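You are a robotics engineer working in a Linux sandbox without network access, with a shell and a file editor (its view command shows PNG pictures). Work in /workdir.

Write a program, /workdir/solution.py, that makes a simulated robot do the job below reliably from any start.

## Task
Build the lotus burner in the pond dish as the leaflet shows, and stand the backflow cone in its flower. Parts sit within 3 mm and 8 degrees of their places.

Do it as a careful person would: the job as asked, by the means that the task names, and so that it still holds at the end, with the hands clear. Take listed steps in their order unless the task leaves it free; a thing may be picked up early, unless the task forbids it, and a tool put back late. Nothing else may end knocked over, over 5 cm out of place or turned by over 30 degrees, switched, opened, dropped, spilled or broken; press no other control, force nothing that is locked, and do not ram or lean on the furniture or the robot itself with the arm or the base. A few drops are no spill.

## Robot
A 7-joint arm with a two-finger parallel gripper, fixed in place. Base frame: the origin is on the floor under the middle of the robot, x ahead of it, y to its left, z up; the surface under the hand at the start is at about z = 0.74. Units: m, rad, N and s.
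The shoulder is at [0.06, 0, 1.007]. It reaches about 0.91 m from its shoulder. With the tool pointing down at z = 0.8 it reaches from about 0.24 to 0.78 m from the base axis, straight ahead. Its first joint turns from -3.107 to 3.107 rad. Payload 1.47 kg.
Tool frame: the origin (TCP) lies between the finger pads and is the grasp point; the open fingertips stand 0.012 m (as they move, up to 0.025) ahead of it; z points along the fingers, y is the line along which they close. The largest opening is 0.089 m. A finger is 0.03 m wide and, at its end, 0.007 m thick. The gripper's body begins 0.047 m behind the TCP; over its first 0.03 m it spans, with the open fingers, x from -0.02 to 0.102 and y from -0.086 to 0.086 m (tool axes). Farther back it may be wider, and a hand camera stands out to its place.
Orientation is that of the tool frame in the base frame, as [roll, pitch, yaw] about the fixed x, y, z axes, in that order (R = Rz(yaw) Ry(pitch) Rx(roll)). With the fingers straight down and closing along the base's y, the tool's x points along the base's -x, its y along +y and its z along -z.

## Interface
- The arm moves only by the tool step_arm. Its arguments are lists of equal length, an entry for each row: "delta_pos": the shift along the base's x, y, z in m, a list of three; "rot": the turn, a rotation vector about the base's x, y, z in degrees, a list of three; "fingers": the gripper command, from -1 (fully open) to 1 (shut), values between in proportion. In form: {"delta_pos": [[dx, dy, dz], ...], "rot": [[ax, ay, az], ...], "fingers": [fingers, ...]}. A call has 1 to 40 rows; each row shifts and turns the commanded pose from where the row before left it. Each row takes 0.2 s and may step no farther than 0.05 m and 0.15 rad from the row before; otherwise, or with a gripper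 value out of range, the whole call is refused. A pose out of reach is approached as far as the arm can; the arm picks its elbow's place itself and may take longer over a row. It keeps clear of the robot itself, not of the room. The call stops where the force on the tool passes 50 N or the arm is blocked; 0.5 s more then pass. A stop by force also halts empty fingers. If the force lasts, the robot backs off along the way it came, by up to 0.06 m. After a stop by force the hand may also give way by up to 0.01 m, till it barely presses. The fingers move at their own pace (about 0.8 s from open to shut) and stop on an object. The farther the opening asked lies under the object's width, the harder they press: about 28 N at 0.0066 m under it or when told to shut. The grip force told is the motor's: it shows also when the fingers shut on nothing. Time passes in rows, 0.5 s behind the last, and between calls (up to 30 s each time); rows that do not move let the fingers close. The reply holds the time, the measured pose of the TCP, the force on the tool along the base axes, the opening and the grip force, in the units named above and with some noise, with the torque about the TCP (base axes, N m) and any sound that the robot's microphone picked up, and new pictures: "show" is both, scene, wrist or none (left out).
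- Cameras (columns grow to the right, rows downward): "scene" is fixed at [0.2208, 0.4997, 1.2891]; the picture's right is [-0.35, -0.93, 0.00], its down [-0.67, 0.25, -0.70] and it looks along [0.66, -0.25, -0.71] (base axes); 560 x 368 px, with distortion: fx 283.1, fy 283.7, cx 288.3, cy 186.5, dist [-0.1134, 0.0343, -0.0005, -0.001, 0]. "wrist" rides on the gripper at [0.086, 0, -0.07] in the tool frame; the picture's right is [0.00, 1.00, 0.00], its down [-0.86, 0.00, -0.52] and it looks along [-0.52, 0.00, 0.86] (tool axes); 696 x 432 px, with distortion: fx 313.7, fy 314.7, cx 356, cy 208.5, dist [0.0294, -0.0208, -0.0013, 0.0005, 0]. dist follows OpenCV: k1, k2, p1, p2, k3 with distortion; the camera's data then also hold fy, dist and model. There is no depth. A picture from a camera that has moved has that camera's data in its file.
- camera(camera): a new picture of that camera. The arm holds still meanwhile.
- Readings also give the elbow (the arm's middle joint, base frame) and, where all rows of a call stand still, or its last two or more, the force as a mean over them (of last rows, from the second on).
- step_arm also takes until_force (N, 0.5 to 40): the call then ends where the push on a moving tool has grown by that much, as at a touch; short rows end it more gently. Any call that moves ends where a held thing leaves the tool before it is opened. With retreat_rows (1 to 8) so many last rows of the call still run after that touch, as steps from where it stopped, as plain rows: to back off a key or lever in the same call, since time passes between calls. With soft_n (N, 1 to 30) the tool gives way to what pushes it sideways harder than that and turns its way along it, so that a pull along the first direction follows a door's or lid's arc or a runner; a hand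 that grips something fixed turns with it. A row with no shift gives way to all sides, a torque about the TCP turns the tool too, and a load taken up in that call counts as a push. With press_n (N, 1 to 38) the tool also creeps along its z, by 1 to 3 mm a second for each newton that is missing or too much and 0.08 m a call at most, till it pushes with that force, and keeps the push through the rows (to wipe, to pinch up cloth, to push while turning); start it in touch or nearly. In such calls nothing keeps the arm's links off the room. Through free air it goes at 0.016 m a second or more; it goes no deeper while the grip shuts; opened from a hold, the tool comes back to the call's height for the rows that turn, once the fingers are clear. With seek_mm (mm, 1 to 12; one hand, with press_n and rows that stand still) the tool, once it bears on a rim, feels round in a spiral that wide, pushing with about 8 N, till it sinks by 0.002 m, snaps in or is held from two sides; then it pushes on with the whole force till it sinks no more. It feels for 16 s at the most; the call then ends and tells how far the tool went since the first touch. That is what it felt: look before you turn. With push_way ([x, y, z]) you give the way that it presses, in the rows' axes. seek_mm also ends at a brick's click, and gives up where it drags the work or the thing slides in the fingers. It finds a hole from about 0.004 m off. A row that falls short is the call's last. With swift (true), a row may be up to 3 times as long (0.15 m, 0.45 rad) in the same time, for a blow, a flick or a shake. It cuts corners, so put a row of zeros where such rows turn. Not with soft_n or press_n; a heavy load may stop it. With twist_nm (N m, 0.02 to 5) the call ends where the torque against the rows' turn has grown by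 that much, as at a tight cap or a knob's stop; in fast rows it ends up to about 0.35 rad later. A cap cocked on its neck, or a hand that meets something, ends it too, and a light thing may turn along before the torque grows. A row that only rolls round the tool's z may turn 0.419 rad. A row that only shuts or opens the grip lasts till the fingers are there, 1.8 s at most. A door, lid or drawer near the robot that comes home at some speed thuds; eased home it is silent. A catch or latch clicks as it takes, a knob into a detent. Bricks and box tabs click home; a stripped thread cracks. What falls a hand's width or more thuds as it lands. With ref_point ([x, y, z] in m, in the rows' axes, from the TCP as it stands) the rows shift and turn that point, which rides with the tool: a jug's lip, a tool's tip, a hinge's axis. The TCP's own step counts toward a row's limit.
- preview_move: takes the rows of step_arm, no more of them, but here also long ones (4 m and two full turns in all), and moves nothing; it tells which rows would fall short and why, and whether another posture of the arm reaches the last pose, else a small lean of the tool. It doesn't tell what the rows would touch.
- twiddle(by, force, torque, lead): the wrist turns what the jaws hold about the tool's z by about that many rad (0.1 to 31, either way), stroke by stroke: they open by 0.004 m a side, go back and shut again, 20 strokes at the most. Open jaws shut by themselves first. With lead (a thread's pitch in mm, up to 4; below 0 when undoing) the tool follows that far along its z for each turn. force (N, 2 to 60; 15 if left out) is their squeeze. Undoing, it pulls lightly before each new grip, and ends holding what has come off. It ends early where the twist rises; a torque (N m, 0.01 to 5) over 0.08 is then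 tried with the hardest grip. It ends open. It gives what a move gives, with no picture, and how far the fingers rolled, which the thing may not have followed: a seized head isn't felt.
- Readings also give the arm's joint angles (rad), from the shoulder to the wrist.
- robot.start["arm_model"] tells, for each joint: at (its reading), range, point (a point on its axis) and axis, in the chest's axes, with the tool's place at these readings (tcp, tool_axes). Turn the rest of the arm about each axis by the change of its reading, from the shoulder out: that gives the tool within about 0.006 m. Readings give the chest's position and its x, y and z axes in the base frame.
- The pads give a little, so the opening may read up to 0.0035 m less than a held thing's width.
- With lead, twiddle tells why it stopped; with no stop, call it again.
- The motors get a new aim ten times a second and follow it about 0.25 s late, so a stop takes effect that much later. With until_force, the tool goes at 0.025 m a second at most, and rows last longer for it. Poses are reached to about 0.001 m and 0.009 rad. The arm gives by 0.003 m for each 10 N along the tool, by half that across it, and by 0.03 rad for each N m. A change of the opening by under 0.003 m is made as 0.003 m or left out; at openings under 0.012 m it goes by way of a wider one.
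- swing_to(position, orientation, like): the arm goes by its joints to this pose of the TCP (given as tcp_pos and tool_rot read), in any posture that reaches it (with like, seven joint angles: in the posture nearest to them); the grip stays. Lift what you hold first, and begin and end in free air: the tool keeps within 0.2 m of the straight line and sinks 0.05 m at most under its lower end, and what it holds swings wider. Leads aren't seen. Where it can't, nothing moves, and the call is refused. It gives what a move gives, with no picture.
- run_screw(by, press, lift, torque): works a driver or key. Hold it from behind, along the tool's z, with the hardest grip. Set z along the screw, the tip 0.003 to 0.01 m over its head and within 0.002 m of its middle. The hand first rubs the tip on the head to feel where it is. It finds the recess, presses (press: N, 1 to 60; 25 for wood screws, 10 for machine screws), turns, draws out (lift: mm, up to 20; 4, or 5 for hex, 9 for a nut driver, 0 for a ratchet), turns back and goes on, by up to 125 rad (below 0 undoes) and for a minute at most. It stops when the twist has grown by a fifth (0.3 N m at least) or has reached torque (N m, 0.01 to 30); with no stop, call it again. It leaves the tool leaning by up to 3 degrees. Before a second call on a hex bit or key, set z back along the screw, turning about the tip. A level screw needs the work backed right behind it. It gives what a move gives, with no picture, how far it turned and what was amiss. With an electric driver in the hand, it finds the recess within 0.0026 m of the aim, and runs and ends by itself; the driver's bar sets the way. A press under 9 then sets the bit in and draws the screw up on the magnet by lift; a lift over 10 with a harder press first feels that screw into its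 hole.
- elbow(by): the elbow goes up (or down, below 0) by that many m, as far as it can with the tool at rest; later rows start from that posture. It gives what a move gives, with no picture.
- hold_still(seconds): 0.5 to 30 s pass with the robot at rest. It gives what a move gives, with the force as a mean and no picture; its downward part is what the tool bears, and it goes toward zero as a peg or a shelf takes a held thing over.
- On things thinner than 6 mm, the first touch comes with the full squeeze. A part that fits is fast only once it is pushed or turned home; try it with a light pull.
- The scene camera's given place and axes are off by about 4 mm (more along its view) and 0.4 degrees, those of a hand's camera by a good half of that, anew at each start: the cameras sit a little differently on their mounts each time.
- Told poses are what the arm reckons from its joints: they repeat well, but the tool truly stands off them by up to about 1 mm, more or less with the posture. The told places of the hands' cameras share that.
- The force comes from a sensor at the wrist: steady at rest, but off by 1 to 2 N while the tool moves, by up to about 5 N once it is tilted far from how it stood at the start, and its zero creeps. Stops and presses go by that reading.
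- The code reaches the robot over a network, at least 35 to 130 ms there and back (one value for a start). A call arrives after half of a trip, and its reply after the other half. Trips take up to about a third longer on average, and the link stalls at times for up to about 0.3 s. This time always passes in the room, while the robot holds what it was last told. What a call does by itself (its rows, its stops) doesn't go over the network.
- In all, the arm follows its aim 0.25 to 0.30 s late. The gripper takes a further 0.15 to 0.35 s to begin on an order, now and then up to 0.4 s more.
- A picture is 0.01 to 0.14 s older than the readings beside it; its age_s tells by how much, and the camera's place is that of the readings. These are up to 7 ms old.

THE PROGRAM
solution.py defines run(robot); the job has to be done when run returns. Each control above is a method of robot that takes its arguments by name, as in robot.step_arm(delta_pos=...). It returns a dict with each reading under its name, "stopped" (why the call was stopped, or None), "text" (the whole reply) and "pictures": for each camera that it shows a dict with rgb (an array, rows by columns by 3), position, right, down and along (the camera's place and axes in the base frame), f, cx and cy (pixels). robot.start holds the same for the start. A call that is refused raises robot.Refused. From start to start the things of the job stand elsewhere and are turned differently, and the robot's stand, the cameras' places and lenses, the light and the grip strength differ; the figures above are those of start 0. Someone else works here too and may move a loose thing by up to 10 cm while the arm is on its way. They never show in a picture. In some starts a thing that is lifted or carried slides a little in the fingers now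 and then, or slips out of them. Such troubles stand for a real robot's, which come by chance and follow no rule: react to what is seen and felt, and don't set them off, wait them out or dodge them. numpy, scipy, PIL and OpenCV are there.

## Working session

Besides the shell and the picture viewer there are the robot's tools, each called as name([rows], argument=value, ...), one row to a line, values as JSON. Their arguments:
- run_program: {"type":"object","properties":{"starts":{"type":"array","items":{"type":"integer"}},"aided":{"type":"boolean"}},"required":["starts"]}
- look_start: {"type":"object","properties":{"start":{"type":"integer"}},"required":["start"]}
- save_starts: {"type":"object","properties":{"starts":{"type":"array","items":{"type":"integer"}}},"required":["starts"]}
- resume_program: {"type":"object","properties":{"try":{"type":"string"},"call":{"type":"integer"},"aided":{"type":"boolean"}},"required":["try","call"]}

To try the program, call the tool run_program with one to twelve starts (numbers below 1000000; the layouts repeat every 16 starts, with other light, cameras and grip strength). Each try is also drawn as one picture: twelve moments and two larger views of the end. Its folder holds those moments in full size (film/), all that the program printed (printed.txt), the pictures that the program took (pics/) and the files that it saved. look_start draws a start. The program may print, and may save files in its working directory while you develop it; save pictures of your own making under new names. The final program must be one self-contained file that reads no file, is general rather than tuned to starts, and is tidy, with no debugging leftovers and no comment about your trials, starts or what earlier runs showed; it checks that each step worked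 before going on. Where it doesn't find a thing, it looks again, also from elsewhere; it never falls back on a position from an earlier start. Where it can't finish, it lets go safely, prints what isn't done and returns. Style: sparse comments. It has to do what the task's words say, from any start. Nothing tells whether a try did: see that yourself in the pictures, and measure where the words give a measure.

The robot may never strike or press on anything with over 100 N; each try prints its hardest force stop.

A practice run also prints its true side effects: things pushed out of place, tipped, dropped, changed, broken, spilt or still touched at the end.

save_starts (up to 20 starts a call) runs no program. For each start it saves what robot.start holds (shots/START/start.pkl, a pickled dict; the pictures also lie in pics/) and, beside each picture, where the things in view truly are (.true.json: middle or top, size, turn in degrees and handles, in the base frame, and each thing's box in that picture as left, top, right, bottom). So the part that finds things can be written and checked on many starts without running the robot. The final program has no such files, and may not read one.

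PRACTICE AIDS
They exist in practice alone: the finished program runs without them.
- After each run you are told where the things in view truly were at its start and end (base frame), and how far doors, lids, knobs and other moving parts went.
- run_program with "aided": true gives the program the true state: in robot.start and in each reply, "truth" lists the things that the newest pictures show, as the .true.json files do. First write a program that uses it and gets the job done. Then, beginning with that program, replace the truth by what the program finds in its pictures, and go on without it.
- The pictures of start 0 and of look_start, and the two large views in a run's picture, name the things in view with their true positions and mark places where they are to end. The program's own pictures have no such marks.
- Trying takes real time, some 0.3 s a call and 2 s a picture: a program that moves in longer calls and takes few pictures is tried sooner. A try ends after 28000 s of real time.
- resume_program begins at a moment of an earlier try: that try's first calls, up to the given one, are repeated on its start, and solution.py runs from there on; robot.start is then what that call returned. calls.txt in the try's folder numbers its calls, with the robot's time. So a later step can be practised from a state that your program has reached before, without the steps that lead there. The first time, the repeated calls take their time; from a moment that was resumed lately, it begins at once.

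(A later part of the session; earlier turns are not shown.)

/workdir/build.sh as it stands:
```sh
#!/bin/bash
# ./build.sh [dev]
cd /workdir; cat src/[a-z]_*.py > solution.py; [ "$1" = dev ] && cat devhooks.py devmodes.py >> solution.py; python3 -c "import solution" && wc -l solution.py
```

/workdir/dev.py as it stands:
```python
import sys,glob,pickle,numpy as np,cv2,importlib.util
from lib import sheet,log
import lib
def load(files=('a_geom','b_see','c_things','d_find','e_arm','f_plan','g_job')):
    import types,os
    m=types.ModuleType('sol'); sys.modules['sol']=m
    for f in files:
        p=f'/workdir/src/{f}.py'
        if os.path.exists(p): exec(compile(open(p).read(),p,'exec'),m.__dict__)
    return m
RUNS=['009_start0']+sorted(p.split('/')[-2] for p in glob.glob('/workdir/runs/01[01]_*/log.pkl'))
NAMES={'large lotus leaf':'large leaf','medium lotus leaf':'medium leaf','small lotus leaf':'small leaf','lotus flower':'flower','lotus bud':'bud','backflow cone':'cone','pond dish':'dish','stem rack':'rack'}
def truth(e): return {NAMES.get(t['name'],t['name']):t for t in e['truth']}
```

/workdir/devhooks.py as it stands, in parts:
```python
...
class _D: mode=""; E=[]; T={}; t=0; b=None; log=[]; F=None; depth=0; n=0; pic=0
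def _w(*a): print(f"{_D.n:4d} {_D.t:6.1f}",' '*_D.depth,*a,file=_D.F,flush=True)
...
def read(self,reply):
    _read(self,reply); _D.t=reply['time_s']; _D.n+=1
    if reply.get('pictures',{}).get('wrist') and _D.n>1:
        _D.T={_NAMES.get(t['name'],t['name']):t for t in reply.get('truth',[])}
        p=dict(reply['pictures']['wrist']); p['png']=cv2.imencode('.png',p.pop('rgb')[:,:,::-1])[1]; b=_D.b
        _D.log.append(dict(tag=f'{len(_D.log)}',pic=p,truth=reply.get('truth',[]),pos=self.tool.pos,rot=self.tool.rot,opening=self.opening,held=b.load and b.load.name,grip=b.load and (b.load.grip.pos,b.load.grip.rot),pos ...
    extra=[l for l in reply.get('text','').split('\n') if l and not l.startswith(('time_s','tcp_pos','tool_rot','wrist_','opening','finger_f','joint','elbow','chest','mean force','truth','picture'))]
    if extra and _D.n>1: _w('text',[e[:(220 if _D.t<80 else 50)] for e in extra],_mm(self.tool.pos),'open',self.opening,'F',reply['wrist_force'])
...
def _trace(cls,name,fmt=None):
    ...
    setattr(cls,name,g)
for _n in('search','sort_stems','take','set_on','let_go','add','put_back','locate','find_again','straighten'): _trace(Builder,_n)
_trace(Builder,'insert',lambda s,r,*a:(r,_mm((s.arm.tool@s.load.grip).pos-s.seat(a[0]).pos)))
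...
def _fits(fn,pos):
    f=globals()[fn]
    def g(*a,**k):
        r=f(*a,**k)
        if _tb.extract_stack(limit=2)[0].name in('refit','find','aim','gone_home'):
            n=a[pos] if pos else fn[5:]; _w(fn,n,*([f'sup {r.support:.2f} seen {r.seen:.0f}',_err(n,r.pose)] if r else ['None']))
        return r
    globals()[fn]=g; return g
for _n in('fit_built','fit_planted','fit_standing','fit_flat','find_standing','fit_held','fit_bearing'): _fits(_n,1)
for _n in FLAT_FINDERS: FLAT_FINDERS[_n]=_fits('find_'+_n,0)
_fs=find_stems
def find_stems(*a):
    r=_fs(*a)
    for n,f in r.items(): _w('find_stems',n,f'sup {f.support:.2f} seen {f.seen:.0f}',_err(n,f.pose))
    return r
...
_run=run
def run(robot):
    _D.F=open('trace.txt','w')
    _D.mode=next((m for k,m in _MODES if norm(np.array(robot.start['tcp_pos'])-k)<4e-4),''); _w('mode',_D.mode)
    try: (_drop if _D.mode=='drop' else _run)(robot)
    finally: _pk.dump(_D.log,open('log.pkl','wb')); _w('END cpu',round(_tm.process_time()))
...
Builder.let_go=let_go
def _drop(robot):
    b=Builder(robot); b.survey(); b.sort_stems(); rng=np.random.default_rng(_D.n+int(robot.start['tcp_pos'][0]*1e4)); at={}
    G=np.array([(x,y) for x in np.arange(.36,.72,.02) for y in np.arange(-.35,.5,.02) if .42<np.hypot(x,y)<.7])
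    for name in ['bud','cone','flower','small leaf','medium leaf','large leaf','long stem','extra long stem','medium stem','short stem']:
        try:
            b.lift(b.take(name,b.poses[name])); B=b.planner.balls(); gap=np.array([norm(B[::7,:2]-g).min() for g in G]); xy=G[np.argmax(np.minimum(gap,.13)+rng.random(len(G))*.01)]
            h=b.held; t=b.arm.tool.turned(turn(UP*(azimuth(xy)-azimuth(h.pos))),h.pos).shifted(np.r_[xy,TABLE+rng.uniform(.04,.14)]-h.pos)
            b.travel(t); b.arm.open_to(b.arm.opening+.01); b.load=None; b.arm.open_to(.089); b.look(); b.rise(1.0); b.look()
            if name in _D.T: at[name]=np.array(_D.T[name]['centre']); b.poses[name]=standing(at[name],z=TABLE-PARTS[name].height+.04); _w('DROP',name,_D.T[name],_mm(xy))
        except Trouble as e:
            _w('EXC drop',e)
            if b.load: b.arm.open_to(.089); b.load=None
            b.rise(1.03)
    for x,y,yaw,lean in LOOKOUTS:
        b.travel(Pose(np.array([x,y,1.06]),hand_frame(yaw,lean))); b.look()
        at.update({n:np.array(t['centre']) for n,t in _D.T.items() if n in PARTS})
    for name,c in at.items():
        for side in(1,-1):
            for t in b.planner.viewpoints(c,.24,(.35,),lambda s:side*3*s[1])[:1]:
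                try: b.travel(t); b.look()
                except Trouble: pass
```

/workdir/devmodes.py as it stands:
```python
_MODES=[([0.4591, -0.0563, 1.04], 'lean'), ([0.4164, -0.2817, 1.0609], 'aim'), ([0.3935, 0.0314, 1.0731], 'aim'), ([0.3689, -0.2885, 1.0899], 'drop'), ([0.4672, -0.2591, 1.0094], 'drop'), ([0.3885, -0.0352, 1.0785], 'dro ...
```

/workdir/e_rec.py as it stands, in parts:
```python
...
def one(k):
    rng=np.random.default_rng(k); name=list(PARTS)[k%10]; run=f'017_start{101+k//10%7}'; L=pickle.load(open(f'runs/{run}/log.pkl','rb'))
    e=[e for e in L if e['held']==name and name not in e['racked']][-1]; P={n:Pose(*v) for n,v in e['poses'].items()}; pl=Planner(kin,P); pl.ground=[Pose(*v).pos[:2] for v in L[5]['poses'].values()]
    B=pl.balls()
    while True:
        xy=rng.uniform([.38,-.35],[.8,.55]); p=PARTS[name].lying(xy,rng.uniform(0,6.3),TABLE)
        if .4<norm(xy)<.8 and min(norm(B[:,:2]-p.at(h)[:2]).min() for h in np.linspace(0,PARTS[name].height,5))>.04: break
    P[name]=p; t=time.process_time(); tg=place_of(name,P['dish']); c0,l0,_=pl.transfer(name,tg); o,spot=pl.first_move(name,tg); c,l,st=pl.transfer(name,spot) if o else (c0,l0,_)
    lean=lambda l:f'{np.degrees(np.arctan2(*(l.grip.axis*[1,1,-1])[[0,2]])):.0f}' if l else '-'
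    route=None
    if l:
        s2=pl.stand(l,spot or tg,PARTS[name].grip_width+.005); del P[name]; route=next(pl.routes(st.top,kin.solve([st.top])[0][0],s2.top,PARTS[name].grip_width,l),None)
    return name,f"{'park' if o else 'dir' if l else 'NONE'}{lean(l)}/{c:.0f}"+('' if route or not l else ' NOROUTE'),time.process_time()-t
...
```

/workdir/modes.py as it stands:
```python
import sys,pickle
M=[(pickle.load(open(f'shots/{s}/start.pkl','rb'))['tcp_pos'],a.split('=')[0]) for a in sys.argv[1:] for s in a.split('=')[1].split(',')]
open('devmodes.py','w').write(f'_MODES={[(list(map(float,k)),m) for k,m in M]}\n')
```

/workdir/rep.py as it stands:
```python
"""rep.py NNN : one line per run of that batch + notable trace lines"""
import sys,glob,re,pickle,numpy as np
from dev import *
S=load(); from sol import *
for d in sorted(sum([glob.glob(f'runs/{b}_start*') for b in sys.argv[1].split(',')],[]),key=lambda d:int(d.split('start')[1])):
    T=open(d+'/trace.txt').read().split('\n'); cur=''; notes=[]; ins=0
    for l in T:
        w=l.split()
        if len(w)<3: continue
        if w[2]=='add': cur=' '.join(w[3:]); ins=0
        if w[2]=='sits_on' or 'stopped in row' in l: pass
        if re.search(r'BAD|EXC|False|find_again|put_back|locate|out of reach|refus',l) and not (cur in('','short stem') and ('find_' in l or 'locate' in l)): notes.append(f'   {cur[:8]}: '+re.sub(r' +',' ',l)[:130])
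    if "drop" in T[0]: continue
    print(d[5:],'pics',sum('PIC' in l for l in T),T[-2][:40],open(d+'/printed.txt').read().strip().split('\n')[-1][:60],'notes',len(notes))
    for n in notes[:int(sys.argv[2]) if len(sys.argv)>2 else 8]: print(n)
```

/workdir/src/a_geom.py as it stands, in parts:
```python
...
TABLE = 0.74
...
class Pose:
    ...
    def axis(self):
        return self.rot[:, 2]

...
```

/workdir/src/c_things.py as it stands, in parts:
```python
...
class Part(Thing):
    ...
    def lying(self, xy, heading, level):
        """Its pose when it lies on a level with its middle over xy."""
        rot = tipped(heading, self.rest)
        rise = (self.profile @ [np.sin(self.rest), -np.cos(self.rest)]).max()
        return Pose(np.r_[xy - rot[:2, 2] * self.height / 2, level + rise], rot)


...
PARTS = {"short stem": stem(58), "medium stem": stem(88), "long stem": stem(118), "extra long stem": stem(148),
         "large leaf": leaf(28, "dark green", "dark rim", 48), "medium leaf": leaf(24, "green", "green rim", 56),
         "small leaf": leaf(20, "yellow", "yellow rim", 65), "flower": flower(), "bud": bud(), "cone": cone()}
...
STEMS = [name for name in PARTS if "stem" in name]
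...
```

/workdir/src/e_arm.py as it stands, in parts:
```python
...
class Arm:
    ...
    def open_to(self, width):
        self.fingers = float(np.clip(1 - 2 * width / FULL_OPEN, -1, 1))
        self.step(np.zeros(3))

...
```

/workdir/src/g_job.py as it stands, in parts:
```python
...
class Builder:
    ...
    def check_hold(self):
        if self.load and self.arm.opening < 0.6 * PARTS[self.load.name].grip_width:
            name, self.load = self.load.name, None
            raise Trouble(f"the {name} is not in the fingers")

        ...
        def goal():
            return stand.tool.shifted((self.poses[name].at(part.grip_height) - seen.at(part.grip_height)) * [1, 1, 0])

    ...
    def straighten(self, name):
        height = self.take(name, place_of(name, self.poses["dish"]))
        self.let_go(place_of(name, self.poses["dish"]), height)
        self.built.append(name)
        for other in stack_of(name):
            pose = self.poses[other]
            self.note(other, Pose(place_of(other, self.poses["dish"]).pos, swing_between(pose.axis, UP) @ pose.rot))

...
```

```bash
cd /workdir && python3 - <<'E'
s=open('devhooks.py').read()
s=s.replace("for _n in('search','sort_stems','take','set_on','let_go','add','put_back','locate','find_again','straighten'): _trace(Builder,_n)",
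"for _n in('search','search_rack','search_place','take','set_on','let_go','add','park','put_down','locate','find_again','straighten','forget'): _trace(Builder,_n)")
s=s.replace("for _n in('fit_built','fit_planted','fit_standing','fit_flat','find_standing','fit_held','fit_bearing'): _fits(_n,1)","for _n in('fit_built','fit_planted','fit_standing','fit_lying','fit_flat','find_loose','fit_held','fit_bearing'): _fits(_n,1)")
s=s.replace("""_fs=find_stems
def find_stems(*a):""","""_fs=find_planted
def find_planted(*a):""").replace("_w('find_stems',","_w('find_planted',")
s=s.replace("try: (_drop if _D.mode=='drop' else _run)(robot)","try: _run(robot)")
s=s[:s.index('def _drop(robot):')]
s+='''
def _slip(b,phase):
    key=b.load and b.load.name.replace(' ','_')+'@'+phase
    if key and key in _D.mode.split('+') and key not in _D.hit:
        _D.hit.append(key); _w('INJECT slip',key); b.arm.open_to(b.arm.opening+.008); b.arm.open_to(0)
_cr=Builder.creep
def creep(self,goal,force=6):
    if force==10 and not isinstance(goal,Pose) and abs(goal[2]-.018)<1e-9:
        r=_cr(self,goal,force); _slip(self,'L'); self.check_hold(); return r
    return _cr(self,goal,force)
Builder.creep=creep
_lf=Builder.lift
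def lift(self,h): _lf(self,h); _slip(self,'T'); self.check_hold()
Builder.lift=lift
_am=Builder.aim
def aim(self,*a): _slip(self,'C'); return _am(self,*a)
Builder.aim=aim
_in=Builder.inspect
def inspect(self):
    r=_in(self)
    if r and _D.mode=='straight' and 'st' not in _D.hit:
        _D.hit.append('st')
        for n in('flower','small leaf','medium leaf','large leaf','bud'):
            try: self.straighten(n)
            except Trouble as e: _w('EXC st',e)
        return False
    return r
Builder.inspect=inspect
'''
open('devhooks.py','w').write(s)
s=open('e_rec.py').read()
s=s.replace("    P[name]=p;","    if name in STEMS and p.axis[:2]@(xy-[.06,0])>0: p=PARTS[name].lying(xy,np.arctan2(p.axis[1],p.axis[0])+np.pi,TABLE)\n    P[name]=p;")
open('e_rec.py','w').write(s)
E
export OMP_NUM_THREADS=1 OPENBLAS_NUM_THREADS=1; timeout 550 python3 e_rec.py 100
```

```text
short stem       dir-36/17 dir-42/17 dir-36/18 dir-48/19 dir-36/18 dir60/18 dir-54/18 dir-36/18 dir-42/17 dir-48/19 max 3s
medium stem      dir-66/18 park78/16 dir-54/17 park78/16 dir78/15 dir78/16 park78/16 park78/15 park72/17 park78/14 max 4s
long stem        dir78/15 dir72/16 dir78/14 park78/13 park78/13 park78/15 park78/13 dir78/15 dir78/14 dir78/15 max 4s
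extra long stem  dir78/15 dir78/15 dir78/15 dir78/18 dir78/15 dir78/14 dir78/14 dir78/14 dir78/13 dir78/15 max 4s
large leaf       dir60/3 dir-42/2 dir72/5 dir12/1 dir-48/2 dir36/1 dir18/1 dir-6/1 dir24/1 dir-36/1 max 2s
medium leaf      dir-54/1 dir18/2 dir-54/2 dir60/2 dir72/13 dir18/2 dir18/2 dir18/2 dir-60/2 dir66/4 max 6s
small leaf       dir-60/3 dir54/3 dir30/5 dir66/2 dir72/5 dir72/3 dir-66/3 dir-60/3 dir54/3 dir-60/3 max 2s
flower           dir48/2 dir48/3 dir48/3 dir-66/3 dir48/3 dir-66/3 dir-66/3 dir-60/3 dir66/2 dir-66/3 max 1s
bud              park78/7 dir42/8 park78/9 dir48/8 dir78/8 dir78/8 dir42/9 park78/8 dir42/8 park78/8 max 7s
cone             park-36/21 park-36/22 NONE-/inf park-42/25 park-36/22 park-42/24 park-42/24 park-36/22 NONE-/inf park-42/25 max 6s
```

save_starts(starts=[112,113,114,115,116,117,118,119,120,121,122,123])

```text
shots/112: start.pkl, pics/000_scene.true.json, pics/000_wrist.true.json
shots/113: start.pkl, pics/000_scene.true.json, pics/000_wrist.true.json
shots/114: start.pkl, pics/000_scene.true.json, pics/000_wrist.true.json
shots/115: start.pkl, pics/000_scene.true.json, pics/000_wrist.true.json
shots/116: start.pkl, pics/000_scene.true.json, pics/000_wrist.true.json
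shots/117: start.pkl, pics/000_scene.true.json, pics/000_wrist.true.json
shots/118: start.pkl, pics/000_scene.true.json, pics/000_wrist.true.json
shots/119: start.pkl, pics/000_scene.true.json, pics/000_wrist.true.json
shots/120: start.pkl, pics/000_scene.true.json, pics/000_wrist.true.json
shots/121: start.pkl, pics/000_scene.true.json, pics/000_wrist.true.json
shots/122: start.pkl, pics/000_scene.true.json, pics/000_wrist.true.json
shots/123: start.pkl, pics/000_scene.true.json, pics/000_wrist.true.json
```

```bash
cd /workdir && python3 modes.py short_stem@C=113 medium_stem@T+large_leaf@L=114 long_stem@T+medium_leaf@T=115 straight=117 flower@T+small_leaf@C=118 bud@L+cone@L=119 bud@T+extra_long_stem@L=120 cone@C+large_leaf@C=121 cone@T+short_stem@T=122 flower@C+bud@C=123 && ./build.sh dev && cp -r src src_v3 && python3 -m pyflakes solution.py 2>/dev/null | head
```

```text
1607 solution.py
```

run_program(starts=[112,113,114,115,116,117,118,119,120,121,122,123], aided=true)

```text
start 112: the program ran to its end; ended at 462 s after 269 calls; force stops 0; side effects: none; picture: runs/019_start112/film.png
truly, at the start (base frame, m): pond dish middle [0.53, 0.152, 0.757], turned 91.0 degrees; short stem middle [0.544, 0.402, 0.775], turned -54.0 degrees; large lotus leaf middle [0.402, -0.033, 0.754], turned 168.0 degrees; medium stem middle [0.464, 0.512, 0.79], turned -54.0 degrees; medium lotus leaf middle [0.716, -0.103, 0.754], turned -54.0 degrees; long stem middle [0.57, 0.366, 0.805], turned -54.0 degrees; small lotus leaf middle [0.765, -0.291, 0.754], turned 76.0 degrees; extra long stem middle [0.491, 0.475, 0.82], turned -54.0 degrees; lotus flower middle [0.65, -0.007, 0.758], turned 71.0 degrees; lotus bud middle [0.66, 0.245,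 0.78], turned -69.0 degrees; backflow cone middle [0.469, -0.007, 0.757], turned -136.0 degrees; stem rack middle [0.517, 0.439, 0.75], turned -54.0 degrees
truly, at the end (base frame, m): pond dish middle [0.53, 0.152, 0.757], turned 91.0 degrees; large lotus leaf middle [0.565, 0.182, 0.818], turned -162.0 degrees; medium lotus leaf middle [0.523, 0.195, 0.848], turned -23.0 degrees; long stem middle [0.49, 0.164, 0.819], turned -53.0 degrees; small lotus leaf middle [0.49, 0.164, 0.878], turned 122.0 degrees; extra long stem middle [0.502, 0.121, 0.834], turned -176.0 degrees; lotus flower middle [0.501, 0.122, 0.912], turned 88.0 degrees; lotus bud middle [0.548, 0.1, 0.8], turned -19.0 degrees; backflow cone middle [0.501, 0.122, 0.933], turned -119.0 degrees; stem rack middle [0.517, 0.439, 0.75], turned -54.0 degrees
The lotus burner is built and the cone stands in its flower.

start 113: the program ran to its end; ended at 691 s after 327 calls; force stops 0; side effects: none; picture: runs/019_start113/film.png
truly, at the start (base frame, m): pond dish middle [0.588, 0.171, 0.757], turned -4.0 degrees; short stem middle [0.572, 0.454, 0.775], turned -109.0 degrees; large lotus leaf middle [0.673, -0.217, 0.754], turned 69.0 degrees; medium stem middle [0.616, 0.582, 0.79], turned -109.0 degrees; medium lotus leaf middle [0.398, 0.018, 0.754], turned -130.0 degrees; long stem middle [0.558, 0.412, 0.805], turned -109.0 degrees; small lotus leaf middle [0.543, -0.003, 0.754], turned 12.0 degrees; extra long stem middle [0.601, 0.539, 0.82], turned -109.0 degrees; lotus flower middle [0.563, -0.119, 0.758], turned -109.0 degrees; lotus bud middle [0.683, 0.43, 0.78], turned -139.0 degrees; backflow cone middle [0.763, -0.127, 0.757], turned 149.0 degrees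; stem rack middle [0.587, 0.497, 0.75], turned -109.0 degrees
truly, at the end (base frame, m): pond dish middle [0.588, 0.171, 0.757], turned -4.0 degrees; short stem middle [0.621, 0.16, 0.779], turned 161.0 degrees; large lotus leaf middle [0.673, -0.217, 0.754], turned 69.0 degrees; medium lotus leaf middle [0.398, 0.018, 0.754], turned -130.0 degrees; long stem middle [0.558, 0.412, 0.805], turned -109.0 degrees; small lotus leaf middle [0.543, -0.003, 0.754], turned 12.0 degrees; lotus flower middle [0.563, -0.119, 0.758], turned -109.0 degrees; backflow cone middle [0.763, -0.127, 0.757], turned 149.0 degrees
Trouble: the short stem is not in the fingers.
Trouble: the short stem is nowhere to be seen.
Trouble: the short stem is nowhere to be seen.
Trouble: the short stem is nowhere to be seen.
Trouble: the short stem is nowhere to be seen.
Trouble: the short stem is nowhere to be seen.
Not done: the short stem can't be put in its place. Not in place: short stem, large leaf, medium stem, medium leaf, long stem, small leaf, extra long stem, flower, bud, cone.

start 114: the program ran to its end; ended at 505 s after 267 calls; force stops 0; side effects: none; picture: runs/019_start114/film.png
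truly, at the start (base frame, m): pond dish middle [0.533, -0.01, 0.757], turned 37.0 degrees; short stem middle [0.525, 0.226, 0.775], turned -72.0 degrees; large lotus leaf middle [0.776, -0.072, 0.754], turned -139.0 degrees; medium stem middle [0.482, 0.354, 0.79], turned -72.0 degrees; medium lotus leaf middle [0.544, -0.302, 0.754], turned 152.0 degrees; long stem middle [0.54, 0.183, 0.805], turned -72.0 degrees; small lotus leaf middle [0.761, -0.218, 0.754], turned 13.0 degrees; extra long stem middle [0.497, 0.311, 0.82], turned -72.0 degrees; lotus flower middle [0.662, -0.253, 0.758], turned -65.0 degrees; lotus bud middle [0.664, 0.32, 0.78], turned 115.0 degrees; backflow cone middle [0.569, -0.373, 0.757], turned -16.0 degrees; stem rack middle [0.511, 0.268, 0.75], turned -72.0 degrees
truly, at the end (base frame, m): pond dish middle [0.533, -0.01, 0.757], turned 37.0 degrees; short stem middle [0.578, -0.02, 0.789], turned -25.0 degrees; large lotus leaf middle [0.578, -0.02, 0.818], turned -133.0 degrees; medium stem middle [0.529, 0.357, 0.76], turned -123.0 degrees; medium lotus leaf middle [0.544, -0.302, 0.754], turned 152.0 degrees; long stem middle [0.539, 0.183, 0.805], turned -72.0 degrees; small lotus leaf middle [0.761, -0.218, 0.754], turned 13.0 degrees; extra long stem middle [0.497, 0.311, 0.82], turned -72.0 degrees; lotus flower middle [0.662, -0.253, 0.758], turned -65.0 degrees; lotus bud middle [0.664, 0.32, 0.78], turned 115.0 degrees; backflow cone middle [0.569, -0.373, 0.757], turned -16.0 degrees
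Trouble: the large leaf is not in the fingers.
Trouble: the medium stem is not in the fingers.
Trouble: the medium stem is nowhere to be seen.
Trouble: the medium stem is nowhere to be seen.
Trouble: the medium stem is nowhere to be seen.
Trouble: the medium stem is nowhere to be seen.
Trouble: the medium stem is nowhere to be seen.
Not done: the medium stem can't be put in its place. Not in place: medium stem, medium leaf, long stem, small leaf, extra long stem, flower, bud, cone.

start 115: the program ran to its end; ended at 636 s after 377 calls; force stops 0; side effects: none; picture: runs/019_start115/film.png
truly, at the start (base frame, m): pond dish middle [0.589, 0.19, 0.757], turned -147.0 degrees; short stem middle [0.618, 0.423, 0.775], turned -92.0 degrees; large lotus leaf middle [0.522, 0.0, 0.754], turned -18.0 degrees; medium stem middle [0.623, 0.558, 0.79], turned -92.0 degrees; medium lotus leaf middle [0.583, -0.12, 0.754], turned 116.0 degrees; long stem middle [0.616, 0.378, 0.805], turned -92.0 degrees; small lotus leaf middle [0.7, -0.084, 0.754], turned -146.0 degrees; extra long stem middle [0.622, 0.513, 0.82], turned -92.0 degrees; lotus flower middle [0.609, -0.036, 0.758], turned 139.0 degrees; lotus bud middle [0.5, 0.446, 0.78], turned 61.0 degrees; backflow cone middle [0.462, -0.122, 0.757], turned 48.0 degrees
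truly, at the end (base frame, m): pond dish middle [0.589, 0.19, 0.757], turned -147.0 degrees; large lotus leaf middle [0.544, 0.204, 0.818], turned 4.0 degrees; medium stem middle [0.557, 0.161, 0.804], turned 16.0 degrees; medium lotus leaf middle [0.556, 0.161, 0.848], turned 144.0 degrees; long stem middle [0.6, 0.15, 0.819], turned -42.0 degrees; small lotus leaf middle [0.601, 0.15, 0.878], turned -122.0 degrees; extra long stem middle [0.63, 0.182, 0.834], turned -87.0 degrees; lotus flower middle [0.63, 0.182, 0.912], turned 160.0 degrees; lotus bud middle [0.624, 0.232, 0.8], turned -172.0 degrees; backflow cone middle [0.63, 0.182, 0.933], turned 82.0 degrees; stem rack middle [0.62, 0.469, 0.75], turned -92.0 degrees
Trouble: the medium leaf is not in the fingers.
Trouble: the long stem is not in the fingers.
The lotus burner is built and the cone stands in its flower.

start 116: the program ran to its end; ended at 558 s after 309 calls; force stops 0; side effects: none; picture: runs/019_start116/film.png
truly, at the start (base frame, m): pond dish middle [0.706, 0.09, 0.757], turned -49.0 degrees; short stem middle [0.693, 0.381, 0.775], turned -90.0 degrees; large lotus leaf middle [0.48, 0.133, 0.754], turned 118.0 degrees; medium stem middle [0.692, 0.516, 0.79], turned -90.0 degrees; medium lotus leaf middle [0.605, -0.152, 0.754], turned -180.0 degrees; long stem middle [0.693, 0.336, 0.805], turned -90.0 degrees; small lotus leaf middle [0.683, -0.3, 0.754], turned 40.0 degrees; extra long stem middle [0.692, 0.471, 0.82], turned -90.0 degrees; lotus flower middle [0.675, -0.142, 0.758], turned 94.0 degrees; lotus bud middle [0.469, 0.525, 0.78], turned 145.0 degrees; backflow cone middle [0.627, -0.203, 0.757], turned -168.0 degrees
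truly, at the end (base frame, m): pond dish middle [0.706, 0.09, 0.757], turned -49.0 degrees; large lotus leaf middle [0.698, 0.043, 0.818], turned 105.0 degrees; medium stem middle [0.74, 0.062, 0.804], turned -109.0 degrees; medium lotus leaf middle [0.74, 0.062, 0.848], turned -148.0 degrees; small lotus leaf middle [0.745, 0.107, 0.878], turned 74.0 degrees; extra long stem middle [0.708, 0.132, 0.834], turned -176.0 degrees; lotus flower middle [0.708, 0.132, 0.912], turned -139.0 degrees; lotus bud middle [0.66, 0.119, 0.8], turned 44.0 degrees; backflow cone middle [0.708, 0.132, 0.933], turned 179.0 degrees
The lotus burner is built and the cone stands in its flower.

start 117: the program ran to its end; ended at 626 s after 364 calls; force stops 0; side effects: none; picture: runs/019_start117/film.png
truly, at the start (base frame, m): pond dish middle [0.492, 0.16, 0.757], turned 148.0 degrees; short stem middle [0.59, 0.39, 0.775], turned -91.0 degrees; large lotus leaf middle [0.6, -0.08, 0.754], turned -114.0 degrees; medium stem middle [0.593, 0.525, 0.79], turned -91.0 degrees; medium lotus leaf middle [0.711, -0.066, 0.754], turned 151.0 degrees; long stem middle [0.589, 0.345, 0.805], turned -91.0 degrees; small lotus leaf middle [0.725, -0.149, 0.754], turned -114.0 degrees; extra long stem middle [0.592, 0.48, 0.82], turned -91.0 degrees; lotus flower middle [0.487, -0.145, 0.758], turned 61.0 degrees; lotus bud middle [0.506, 0.47, 0.78], turned 61.0 degrees; backflow cone middle [0.715, 0.074, 0.757], turned 18.0 degrees
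truly, at the end (base frame, m): pond dish middle [0.492, 0.16, 0.757], turned 148.0 degrees; short stem middle [0.485, 0.207, 0.789], turned 4.0 degrees; large lotus leaf middle [0.485, 0.206, 0.818], turned -80.0 degrees; medium stem middle [0.452, 0.177, 0.804], turned -81.0 degrees; medium lotus leaf middle [0.452, 0.176, 0.848], turned 180.0 degrees; long stem middle [0.46, 0.133, 0.819], turned -106.0 degrees; small lotus leaf middle [0.46, 0.133, 0.878], turned -83.0 degrees; extra long stem middle [0.502, 0.12, 0.834], turned -148.0 degrees; lotus flower middle [0.503, 0.12, 0.912], turned 95.0 degrees; lotus bud middle [0.545, 0.146, 0.8], turned -29.0 degrees; backflow cone middle [0.503, 0.12, 0.933], turned 27.0 degrees; stem rack middle [0.591, 0.435, 0.75], turned -91.0 degrees
The lotus burner is built and the cone stands in its flower.

start 118: the program ran to its end; ended at 609 s after 321 calls; force stops 0; side effects: none; picture: runs/019_start118/film.png
truly, at the start (base frame, m): pond dish middle [0.697, 0.059, 0.757], turned -8.0 degrees; short stem middle [0.606, 0.328, 0.775], turned -90.0 degrees; large lotus leaf middle [0.643, -0.234, 0.754], turned 82.0 degrees; medium stem middle [0.606, 0.463, 0.79], turned -90.0 degrees; medium lotus leaf middle [0.514, -0.021, 0.754], turned 134.0 degrees; long stem middle [0.605, 0.283, 0.805], turned -90.0 degrees; small lotus leaf middle [0.515, 0.199, 0.754], turned 101.0 degrees; extra long stem middle [0.606, 0.418, 0.82], turned -90.0 degrees; lotus flower middle [0.409, -0.063, 0.758], turned 180.0 degrees; lotus bud middle [0.462, 0.39, 0.78], turned 175.0 degrees
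truly, at the end (base frame, m): pond dish middle [0.697, 0.059, 0.757], turned -8.0 degrees; short stem middle [0.722, 0.019, 0.789], turned -150.0 degrees; large lotus leaf middle [0.721, 0.02, 0.818], turned 105.0 degrees; medium stem middle [0.74, 0.06, 0.804], turned -66.0 degrees; medium lotus leaf middle [0.74, 0.06, 0.848], turned -158.0 degrees; long stem middle [0.719, 0.097, 0.819], turned 87.0 degrees; small lotus leaf middle [0.691, 0.092, 0.773], turned 70.0 degrees; extra long stem middle [0.605, 0.329, 0.82], turned -97.0 degrees; lotus flower middle [0.409, -0.063, 0.758], turned 180.0 degrees; lotus bud middle [0.462, 0.39, 0.78], turned 175.0 degrees; backflow cone middle [0.714, -0.149, 0.757], turned -172.0 degrees
Trouble: the small leaf is not in the fingers.
Trouble: the small leaf is nowhere to be seen.
Trouble: there is no way to take the small leaf to its place.
Trouble: the small leaf is nowhere to be seen.
Trouble: the small leaf is nowhere to be seen.
Trouble: the small leaf is nowhere to be seen.
Not done: the small leaf can't be put in its place. Not in place: small leaf, extra long stem, flower, bud, cone.

start 119: the program ran to its end; ended at 627 s after 354 calls; force stops 0; side effects: none; picture: runs/019_start119/film.png
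truly, at the start (base frame, m): pond dish middle [0.527, -0.009, 0.757], turned 136.0 degrees; short stem middle [0.627, 0.246, 0.775], turned -85.0 degrees; large lotus leaf middle [0.517, -0.42, 0.754], turned -159.0 degrees; medium stem middle [0.616, 0.38, 0.79], turned -85.0 degrees; medium lotus leaf middle [0.634, -0.378, 0.754], turned -102.0 degrees; long stem middle [0.63, 0.201, 0.805], turned -85.0 degrees; small lotus leaf middle [0.771, -0.094, 0.754], turned -81.0 degrees; extra long stem middle [0.619, 0.336, 0.82], turned -85.0 degrees; lotus flower middle [0.662, -0.205, 0.758], turned -108.0 degrees; lotus bud middle [0.468, 0.197, 0.78], turned 102.0 degrees; backflow cone middle [0.582, -0.189, 0.757], turned 172.0 degrees
truly, at the end (base frame, m): pond dish middle [0.527, -0.009, 0.757], turned 136.0 degrees; large lotus leaf middle [0.53, 0.038, 0.818], turned -112.0 degrees; medium lotus leaf middle [0.491, 0.016, 0.848], turned -75.0 degrees; long stem middle [0.49, -0.028, 0.819], turned 161.0 degrees; small lotus leaf middle [0.49, -0.028, 0.878], turned -78.0 degrees; extra long stem middle [0.529, -0.05, 0.834], turned -138.0 degrees; lotus flower middle [0.527, -0.051, 0.912], turned -95.0 degrees; lotus bud middle [0.576, -0.033, 0.8], turned -103.0 degrees; backflow cone middle [0.527, -0.051, 0.933], turned -177.0 degrees; stem rack middle [0.622, 0.291, 0.75], turned -86.0 degrees
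Trouble: the bud is not in the fingers.
Trouble: the cone is not in the fingers.
The lotus burner is built and the cone stands in its flower.

start 120: the program ran to its end; ended at 672 s after 393 calls; force stops 0; side effects: none; picture: runs/019_start120/film.png
truly, at the start (base frame, m): pond dish middle [0.661, 0.147, 0.757], turned -86.0 degrees; short stem middle [0.587, 0.369, 0.775], turned -105.0 degrees; large lotus leaf middle [0.389, -0.135, 0.754], turned 177.0 degrees; medium stem middle [0.623, 0.499, 0.79], turned -105.0 degrees; medium lotus leaf middle [0.607, -0.289, 0.754], turned 32.0 degrees; long stem middle [0.575, 0.325, 0.805], turned -105.0 degrees; small lotus leaf middle [0.729, -0.003, 0.754], turned 180.0 degrees; extra long stem middle [0.611, 0.456, 0.82], turned -105.0 degrees; lotus flower middle [0.597, -0.112, 0.758], turned 29.0 degrees; lotus bud middle [0.73, 0.292, 0.78], turned 157.0 degrees; backflow cone middle [0.681, 0.018, 0.757], turned -98.0 degrees; stem rack middle [0.599, 0.412, 0.75], turned -105.0 degrees
truly, at the end (base frame, m): pond dish middle [0.661, 0.147, 0.757], turned -86.0 degrees; short stem middle [0.628, 0.115, 0.789], turned -143.0 degrees; large lotus leaf middle [0.627, 0.115, 0.818], turned -149.0 degrees; medium stem middle [0.672, 0.105, 0.804], turned -152.0 degrees; medium lotus leaf middle [0.672, 0.105, 0.848], turned 69.0 degrees; long stem middle [0.702, 0.137, 0.819], turned 9.0 degrees; small lotus leaf middle [0.703, 0.137, 0.878], turned -171.0 degrees; backflow cone middle [0.681, 0.018, 0.757], turned -98.0 degrees
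Trouble: the bud is not in the fingers.
Trouble: there is no way to take the bud to its place.
Trouble: there is no way to take the bud to its place.
Trouble: there is no way to take the bud to its place.
Trouble: there is no way to take the bud to its place.
Trouble: there is no way to take the bud to its place.
Not done: the bud can't be put in its place. Not in place: bud, cone.

start 121: the program ran to its end; ended at 717 s after 397 calls; force stops 0; side effects: none; picture: runs/019_start121/film.png
truly, at the start (base frame, m): pond dish middle [0.549, -0.013, 0.757], turned 53.0 degrees; short stem middle [0.626, 0.219, 0.775], turned -92.0 degrees; large lotus leaf middle [0.715, -0.278, 0.754], turned -175.0 degrees; medium stem middle [0.631, 0.354, 0.79], turned -92.0 degrees; medium lotus leaf middle [0.818, -0.074, 0.754], turned 79.0 degrees; long stem middle [0.625, 0.174, 0.805], turned -92.0 degrees; small lotus leaf middle [0.692, -0.354, 0.754], turned 92.0 degrees; extra long stem middle [0.629, 0.309, 0.82], turned -92.0 degrees; lotus flower middle [0.516, -0.445, 0.758], turned -111.0 degrees; lotus bud middle [0.443, 0.17, 0.78], turned 46.0 degrees; backflow cone middle [0.504, -0.188, 0.757], turned 94.0 degrees
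truly, at the end (base frame, m): pond dish middle [0.549, -0.013, 0.757], turned 53.0 degrees; short stem middle [0.597, -0.011, 0.789], turned -24.0 degrees; large lotus leaf middle [0.574, -0.01, 0.777], turned -111.0 degrees; medium stem middle [0.631, 0.354, 0.79], turned -92.0 degrees; medium lotus leaf middle [0.818, -0.074, 0.754], turned 79.0 degrees; long stem middle [0.625, 0.174, 0.805], turned -92.0 degrees; small lotus leaf middle [0.692, -0.354, 0.754], turned 92.0 degrees; extra long stem middle [0.629, 0.309, 0.82], turned -92.0 degrees; lotus flower middle [0.516, -0.445, 0.758], turned -111.0 degrees; lotus bud middle [0.443, 0.17, 0.78], turned 46.0 degrees; backflow cone middle [0.504, -0.188, 0.757], turned 94.0 degrees
Trouble: the large leaf is not in the fingers.
Trouble: the fingers do not get round the large leaf.
Trouble: the fingers do not get round the large leaf.
Trouble: the fingers do not get round the large leaf.
Trouble: the fingers do not get round the large leaf.
Trouble: the fingers do not get round the large leaf.
Not done: the large leaf can't be put in its place. Not in place: large leaf, medium stem, medium leaf, long stem, small leaf, extra long stem, flower, bud, cone.

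start 122: the program ran to its end; ended at 604 s after 351 calls; force stops 0; side effects: none; picture: runs/019_start122/film.png
truly, at the start (base frame, m): pond dish middle [0.638, 0.128, 0.757], turned -122.0 degrees; short stem middle [0.625, 0.351, 0.775], turned -86.0 degrees; large lotus leaf middle [0.829, -0.134, 0.754], turned 39.0 degrees; medium stem middle [0.615, 0.486, 0.79], turned -86.0 degrees; medium lotus leaf middle [0.558, -0.221, 0.754], turned 23.0 degrees; long stem middle [0.628, 0.307, 0.805], turned -86.0 degrees; small lotus leaf middle [0.634, -0.219, 0.754], turned -66.0 degrees; extra long stem middle [0.618, 0.441, 0.82], turned -86.0 degrees; lotus flower middle [0.553, -0.295, 0.758], turned 166.0 degrees; lotus bud middle [0.44, 0.417, 0.78], turned 50.0 degrees; backflow cone middle [0.457, 0.029, 0.757], turned -99.0 degrees
truly, at the end (base frame, m): pond dish middle [0.638, 0.128, 0.757], turned -122.0 degrees; large lotus leaf middle [0.591, 0.122, 0.818], turned 92.0 degrees; medium stem middle [0.621, 0.088, 0.804], turned 62.0 degrees; medium lotus leaf middle [0.621, 0.088, 0.848], turned 86.0 degrees; long stem middle [0.665, 0.096, 0.819], turned -105.0 degrees; small lotus leaf middle [0.664, 0.096, 0.878], turned -37.0 degrees; extra long stem middle [0.678, 0.138, 0.834], turned -52.0 degrees; lotus flower middle [0.678, 0.138, 0.912], turned -151.0 degrees; lotus bud middle [0.652, 0.181, 0.8], turned 125.0 degrees; backflow cone middle [0.679, 0.139, 0.933], turned -61.0 degrees; stem rack middle [0.622, 0.396, 0.75], turned -86.0 degrees
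Trouble: the short stem is not in the fingers.
Trouble: the cone is not in the fingers.
The lotus burner is built and the cone stands in its flower.

start 123: the program ran to its end; ended at 788 s after 380 calls; force stops 0; side effects: none; picture: runs/019_start123/film.png
truly, at the start (base frame, m): pond dish middle [0.665, 0.131, 0.757], turned -95.0 degrees; short stem middle [0.501, 0.391, 0.775], turned -119.0 degrees; large lotus leaf middle [0.879, -0.024, 0.754], turned -143.0 degrees; medium stem middle [0.567, 0.508, 0.79], turned -119.0 degrees; medium lotus leaf middle [0.67, -0.082, 0.754], turned -8.0 degrees; long stem middle [0.479, 0.351, 0.805], turned -119.0 degrees; small lotus leaf middle [0.627, -0.267, 0.754], turned -146.0 degrees; extra long stem middle [0.545, 0.469, 0.82], turned -119.0 degrees; lotus flower middle [0.657, -0.014, 0.758], turned -83.0 degrees; lotus bud middle [0.713, 0.348, 0.78], turned -83.0 degrees; backflow cone middle [0.569, -0.116, 0.757], turned 69.0 degrees
truly, at the end (base frame, m): pond dish middle [0.665, 0.131, 0.757], turned -95.0 degrees; short stem middle [0.627, 0.105, 0.789], turned 165.0 degrees; large lotus leaf middle [0.627, 0.105, 0.818], turned -86.0 degrees; medium stem middle [0.668, 0.088, 0.804], turned 174.0 degrees; medium lotus leaf middle [0.669, 0.088, 0.848], turned 37.0 degrees; long stem middle [0.704, 0.115, 0.819], turned -118.0 degrees; small lotus leaf middle [0.704, 0.115, 0.878], turned -112.0 degrees; extra long stem middle [0.697, 0.159, 0.834], turned -73.0 degrees; lotus flower middle [0.616, 0.146, 0.774], turned -36.0 degrees; backflow cone middle [0.569, -0.116, 0.757], turned 69.0 degrees
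Trouble: the flower is not in the fingers.
Trouble: the flower is nowhere to be seen.
Trouble: the flower is nowhere to be seen.
Trouble: the flower is nowhere to be seen.
Trouble: the flower is nowhere to be seen.
Trouble: the flower is nowhere to be seen.
Not done: the flower can't be put in its place. Not in place: flower, bud, cone.
```

```bash
cd /workdir && export OMP_NUM_THREADS=1 OPENBLAS_NUM_THREADS=1; sed -i 's/find_again|put_back|locate/find_again|put_down|locate|INJECT/' rep.py; python3 rep.py 019 7 | cut -c1-150; cat pv.py
```

```text
019_start112 pics 77  270  461.9  END cpu 30 The lotus burner is built and the cone stands in its flower. notes 0
019_start113 pics 115  328  691.1  END cpu 174 Not done: the short stem can't be put in its place. Not in p notes 41
   short st:  32 65.3 INJECT slip short_stem@C
   short st:  35 68.9 EXC Trouble('the short stem is not in the fingers')
   short st:  35 68.9 EXC Trouble('the short stem is not in the fingers')
   short st:  38 74.9 fit_built short stem sup 0.24 seen 29 err[-4.4 -26.5 9.5] tilt 1.8/87 BAD
   short st:  40 77.8 fit_built short stem sup 0.14 seen 31 err[-5.7 -27.3 9.9] tilt 0.4/87 BAD
   short st:  56 109.1 fit_standing short stem sup 0.35 seen 58 err[-2.0 -8.7 -10.0] tilt 0.0/87 BAD
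   short st:  76 157.5 EXC Trouble('the short stem is nowhere to be seen')
019_start114 pics 90  268  504.9  END cpu 110 Not done: the medium stem can't be put in its place. Not in  notes 67
   large le:  53 94.1 INJECT slip large_leaf@L
   large le:  55 97.2 EXC Trouble('the large leaf is not in the fingers')
   large le:  55 97.2 locate large leaf
   large le:  59 104.5 fit_built large leaf sup 0.09 seen 77 err[-197.8 53.3 64.4] tilt 1.6/0 BAD
   large le:  61 106.8 fit_built large leaf sup 0.08 seen 71 err[-196.9 51.2 64.0] tilt 3.1/0 BAD
   medium s:  107 185.0 INJECT slip medium_stem@T
   medium s:  109 187.4 EXC Trouble('the medium stem is not in the fingers')
019_start115 pics 106  378  635.8  END cpu 43 The lotus burner is built and the cone stands in its flower. notes 14
   medium l:  129 218.5 INJECT slip medium_leaf@T
   medium l:  131 221.2 EXC Trouble('the medium leaf is not in the fingers')
   medium l:  131 221.2 locate medium leaf
   medium l:  134 227.9 fit_built medium leaf sup 0.05 seen 63 err[-25.9 279.7 94.4] tilt 0.7/0 BAD
   medium l:  136 230.7 fit_built medium leaf sup 0.02 seen 63 err[-26.8 281.3 94.4] tilt 0.3/0 BAD
   long ste:  179 303.2 INJECT slip long_stem@T
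   long ste:  181 305.6 EXC Trouble('the long stem is not in the fingers')
019_start116 pics 87  310  558.3  END cpu 45 The lotus burner is built and the cone stands in its flower. notes 6
   short st:  39 86.5 fit_held short stem sup 0.52 seen 115 err[-1.2 2.2 -1.6] tilt 0.8/1 BAD
   short st:  42 91.7 fit_held short stem sup 0.50 seen 115 err[-0.8 2.7 -1.0] tilt 0.2/0 BAD
   short st:  45 97.3 fit_held short stem sup 0.38 seen 89 err[-0.9 2.2 -1.2] tilt 0.4/3 BAD
   flower:  224 413.8 fit_standing flower sup 0.05 seen 132 err[95.0 -16.5 3.7] tilt 0.0/69 BAD
   flower:  228 418.1 fit_standing flower sup 0.04 seen 104 err[92.7 -16.5 3.7] tilt 0.0/69 BAD
   flower:  228 418.1 find_again flower 
019_start117 pics 103  365  626.5  END cpu 43 The lotus burner is built and the cone stands in its flower. notes 0
019_start118 pics 101  322  608.8  END cpu 97 Not done: the small leaf can't be put in its place. Not in p notes 63
   :  16 38.9 fit_flat rack sup 0.38 seen 96 err[1.5 -4.5 -0.4] tilt 0.0/0 BAD
   :  18 41.0 fit_flat rack sup 0.39 seen 96 err[0.4 -4.3 -0.4] tilt 0.0/0 BAD
   short st:  22 47.9 fit_standing small leaf sup 0.72 seen 26 err[-2.7 -1.0 0.8] tilt 0.0/0 BAD
   small le:  185 322.6 INJECT slip small_leaf@C
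   small le:  188 326.9 EXC Trouble('the small leaf is not in the fingers')
   small le:  188 326.9 EXC Trouble('the small leaf is not in the fingers')
   small le:  188 326.9 locate small leaf
019_start119 pics 103  355  627.4  END cpu 50 The lotus burner is built and the cone stands in its flower. notes 18
   :  22 49.7 fit_flat rack sup 0.47 seen 97 err[3.0 -0.8 -0.5] tilt 0.0/0 BAD
   :  24 52.1 fit_flat rack sup 0.47 seen 96 err[2.9 -0.3 -0.4] tilt 0.0/0 BAD
   medium s:  73 141.8 fit_flat rack sup 0.73 seen 54 err[2.0 -2.1 -0.3] tilt 0.0/0 BAD
   medium s:  76 149.9 fit_flat rack sup 0.72 seen 68 err[1.8 -1.8 -0.3] tilt 0.0/0 BAD
   bud:  233 416.5 INJECT slip bud@L
   bud:  235 419.2 EXC Trouble('the bud is not in the fingers')
   bud:  235 419.2 locate bud
019_start120 pics 112  394  671.6  END cpu 66 Not done: the bud can't be put in its place. Not in place: b notes 52
   :  15 32.3 fit_flat rack sup 0.45 seen 95 err[1.3 -3.4 -0.3] tilt 0.0/0 BAD
   :  17 34.4 fit_flat rack sup 0.43 seen 95 err[1.6 -3.1 -0.3] tilt 0.0/0 BAD
   short st:  21 41.3 fit_standing bud sup 0.71 seen 57 err[-1.7 -1.9 0.5] tilt 0.0/0 BAD
   medium s:  79 139.4 INJECT slip extra_long_stem@L
   medium s:  84 146.2 fit_held extra long stem sup 0.46 seen 136 err[0.5 -0.1 3.1] tilt 0.7/0 BAD
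   medium s:  87 154.3 fit_held extra long stem sup 0.42 seen 136 err[0.6 0.1 3.1] tilt 0.2/1 BAD
   medium s:  90 159.4 -> False
019_start121 pics 141  398  716.8  END cpu 128 Not done: the large leaf can't be put in its place. Not in p notes 115
   large le:  55 92.9 INJECT slip large_leaf@C
   large le:  58 96.6 EXC Trouble('the large leaf is not in the fingers')
   large le:  58 96.6 EXC Trouble('the large leaf is not in the fingers')
   large le:  58 96.6 locate large leaf
   large le:  61 100.8 fit_built large leaf sup 0.11 seen 76 err[24.3 -4.0 41.2] tilt 3.9/64 BAD
   large le:  63 103.3 fit_built large leaf sup 0.10 seen 70 err[23.5 -0.8 41.2] tilt 1.1/64 BAD
   large le:  71 114.0 find_loose large leaf sup 0.57 seen 109 err[0.5 0.9 -3.2] tilt 64.3/64 BAD
019_start122 pics 99  352  603.5  END cpu 37 The lotus burner is built and the cone stands in its flower. notes 12
   short st:  32 63.6 INJECT slip short_stem@T
   short st:  34 66.3 EXC Trouble('the short stem is not in the fingers')
   short st:  38 71.8 fit_built short stem sup 0.13 seen 31 err[-34.3 -229.9 14.1] tilt 0.5/0 BAD
   short st:  40 74.6 fit_built short stem sup 0.07 seen 42 err[-34.9 -231.1 14.5] tilt 1.0/0 BAD
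   bud:  261 452.4 -> False
   bud:  263 454.9 fit_held bud sup 0.58 seen 142 err[1.2 -2.4 0.1] tilt 2.5/0 BAD
   bud:  266 460.2 fit_held bud sup 0.53 seen 121 err[1.6 -2.3 -0.7] tilt 0.2/2 BAD
019_start123 pics 126  381  787.6  END cpu 189 Not done: the flower can't be put in its place. Not in place notes 69
   :  15 35.4 fit_flat rack sup 0.33 seen 97 err[-4.1 0.4 -0.5] tilt 0.0/0 BAD
   :  17 37.7 fit_flat rack sup 0.33 seen 97 err[-3.5 0.6 -0.3] tilt 0.0/0 BAD
   large le:  55 103.7 fit_built short stem sup 0.58 seen 11 err[1.1 2.3 -0.1] tilt 1.8/0 BAD
   large le:  61 113.5 -> False
   large le:  66 119.9 -> False
   large le:  71 126.1 -> False
   large le:  76 132.3 -> False
"""pv.py run i [i..] : pictures with the beliefs (after the picture) drawn in; crop=cx,cy,half"""
from e_find import *
def state(e):
    P={k:Pose(*v) for k,v in e['poses'].items()}; tool=Pose(e['pos'],e['rot']); m=e['mount'] and Pose(*e['mount'])
    return P,tool,m,(Pose(*e['grip']) if e['held'] else None)
def fullview(e):
    P,tool,m,g=state(e); v=view(e,m)
    if g: v.cover(e['held'],PARTS[e['held']].pieces,tool@g)
    for n,p in P.items(): v.cover(n,THINGS[n].pieces,p)
    return v
def overlay(e,items,crop=None,size=600):
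    v=fullview(e); im=e['pic']['rgb']
    cx,cy,h=crop or (348,216,348); k=size/(2*h); H=size if crop else int(432*k)
    o=np.array([size/2-k*cx,H/2-k*cy]); im=cv2.warpAffine(im,np.array([[k,0,o[0]],[0,k,o[1]]]),(size,H),flags=cv2.INTER_CUBIC); im=np.clip((im/255.)**0.8*1.15*255,0,255).astype(np.uint8)
    for n,p,c in items:
        for l in outlines(v,THINGS[n].pieces,p,v.free_range([n,'hand']),0):
            for q in v.project(p.place(l.points)): cv2.circle(im,tuple((q*k+o).round().astype(int)),1,c,-1)
    return im
if __name__=='__main__':
    L=log(sys.argv[1]); a=sys.argv[2:]; crop=None; raw='raw' in a
    for x in a:
        if x.startswith('crop='): crop=tuple(map(float,x[5:].split(',')))
    I=[int(x) for x in a if x.lstrip('-').isdigit()]; ims=[]
    for i in I:
        P,tool,m,g=state(L[i]); it=[(n,p,(0,0,255)) for n,p in P.items()]+([(L[i]['held'],tool@g,(255,0,0))] if g else [])
        ims.append(overlay(L[i],[] if raw else it,crop,600 if len(I)<=4 else 450))
    sheet(ims,2 if len(I) in(2,4) else 3,'tmp/a.png',1,[str(i) for i in I])
```

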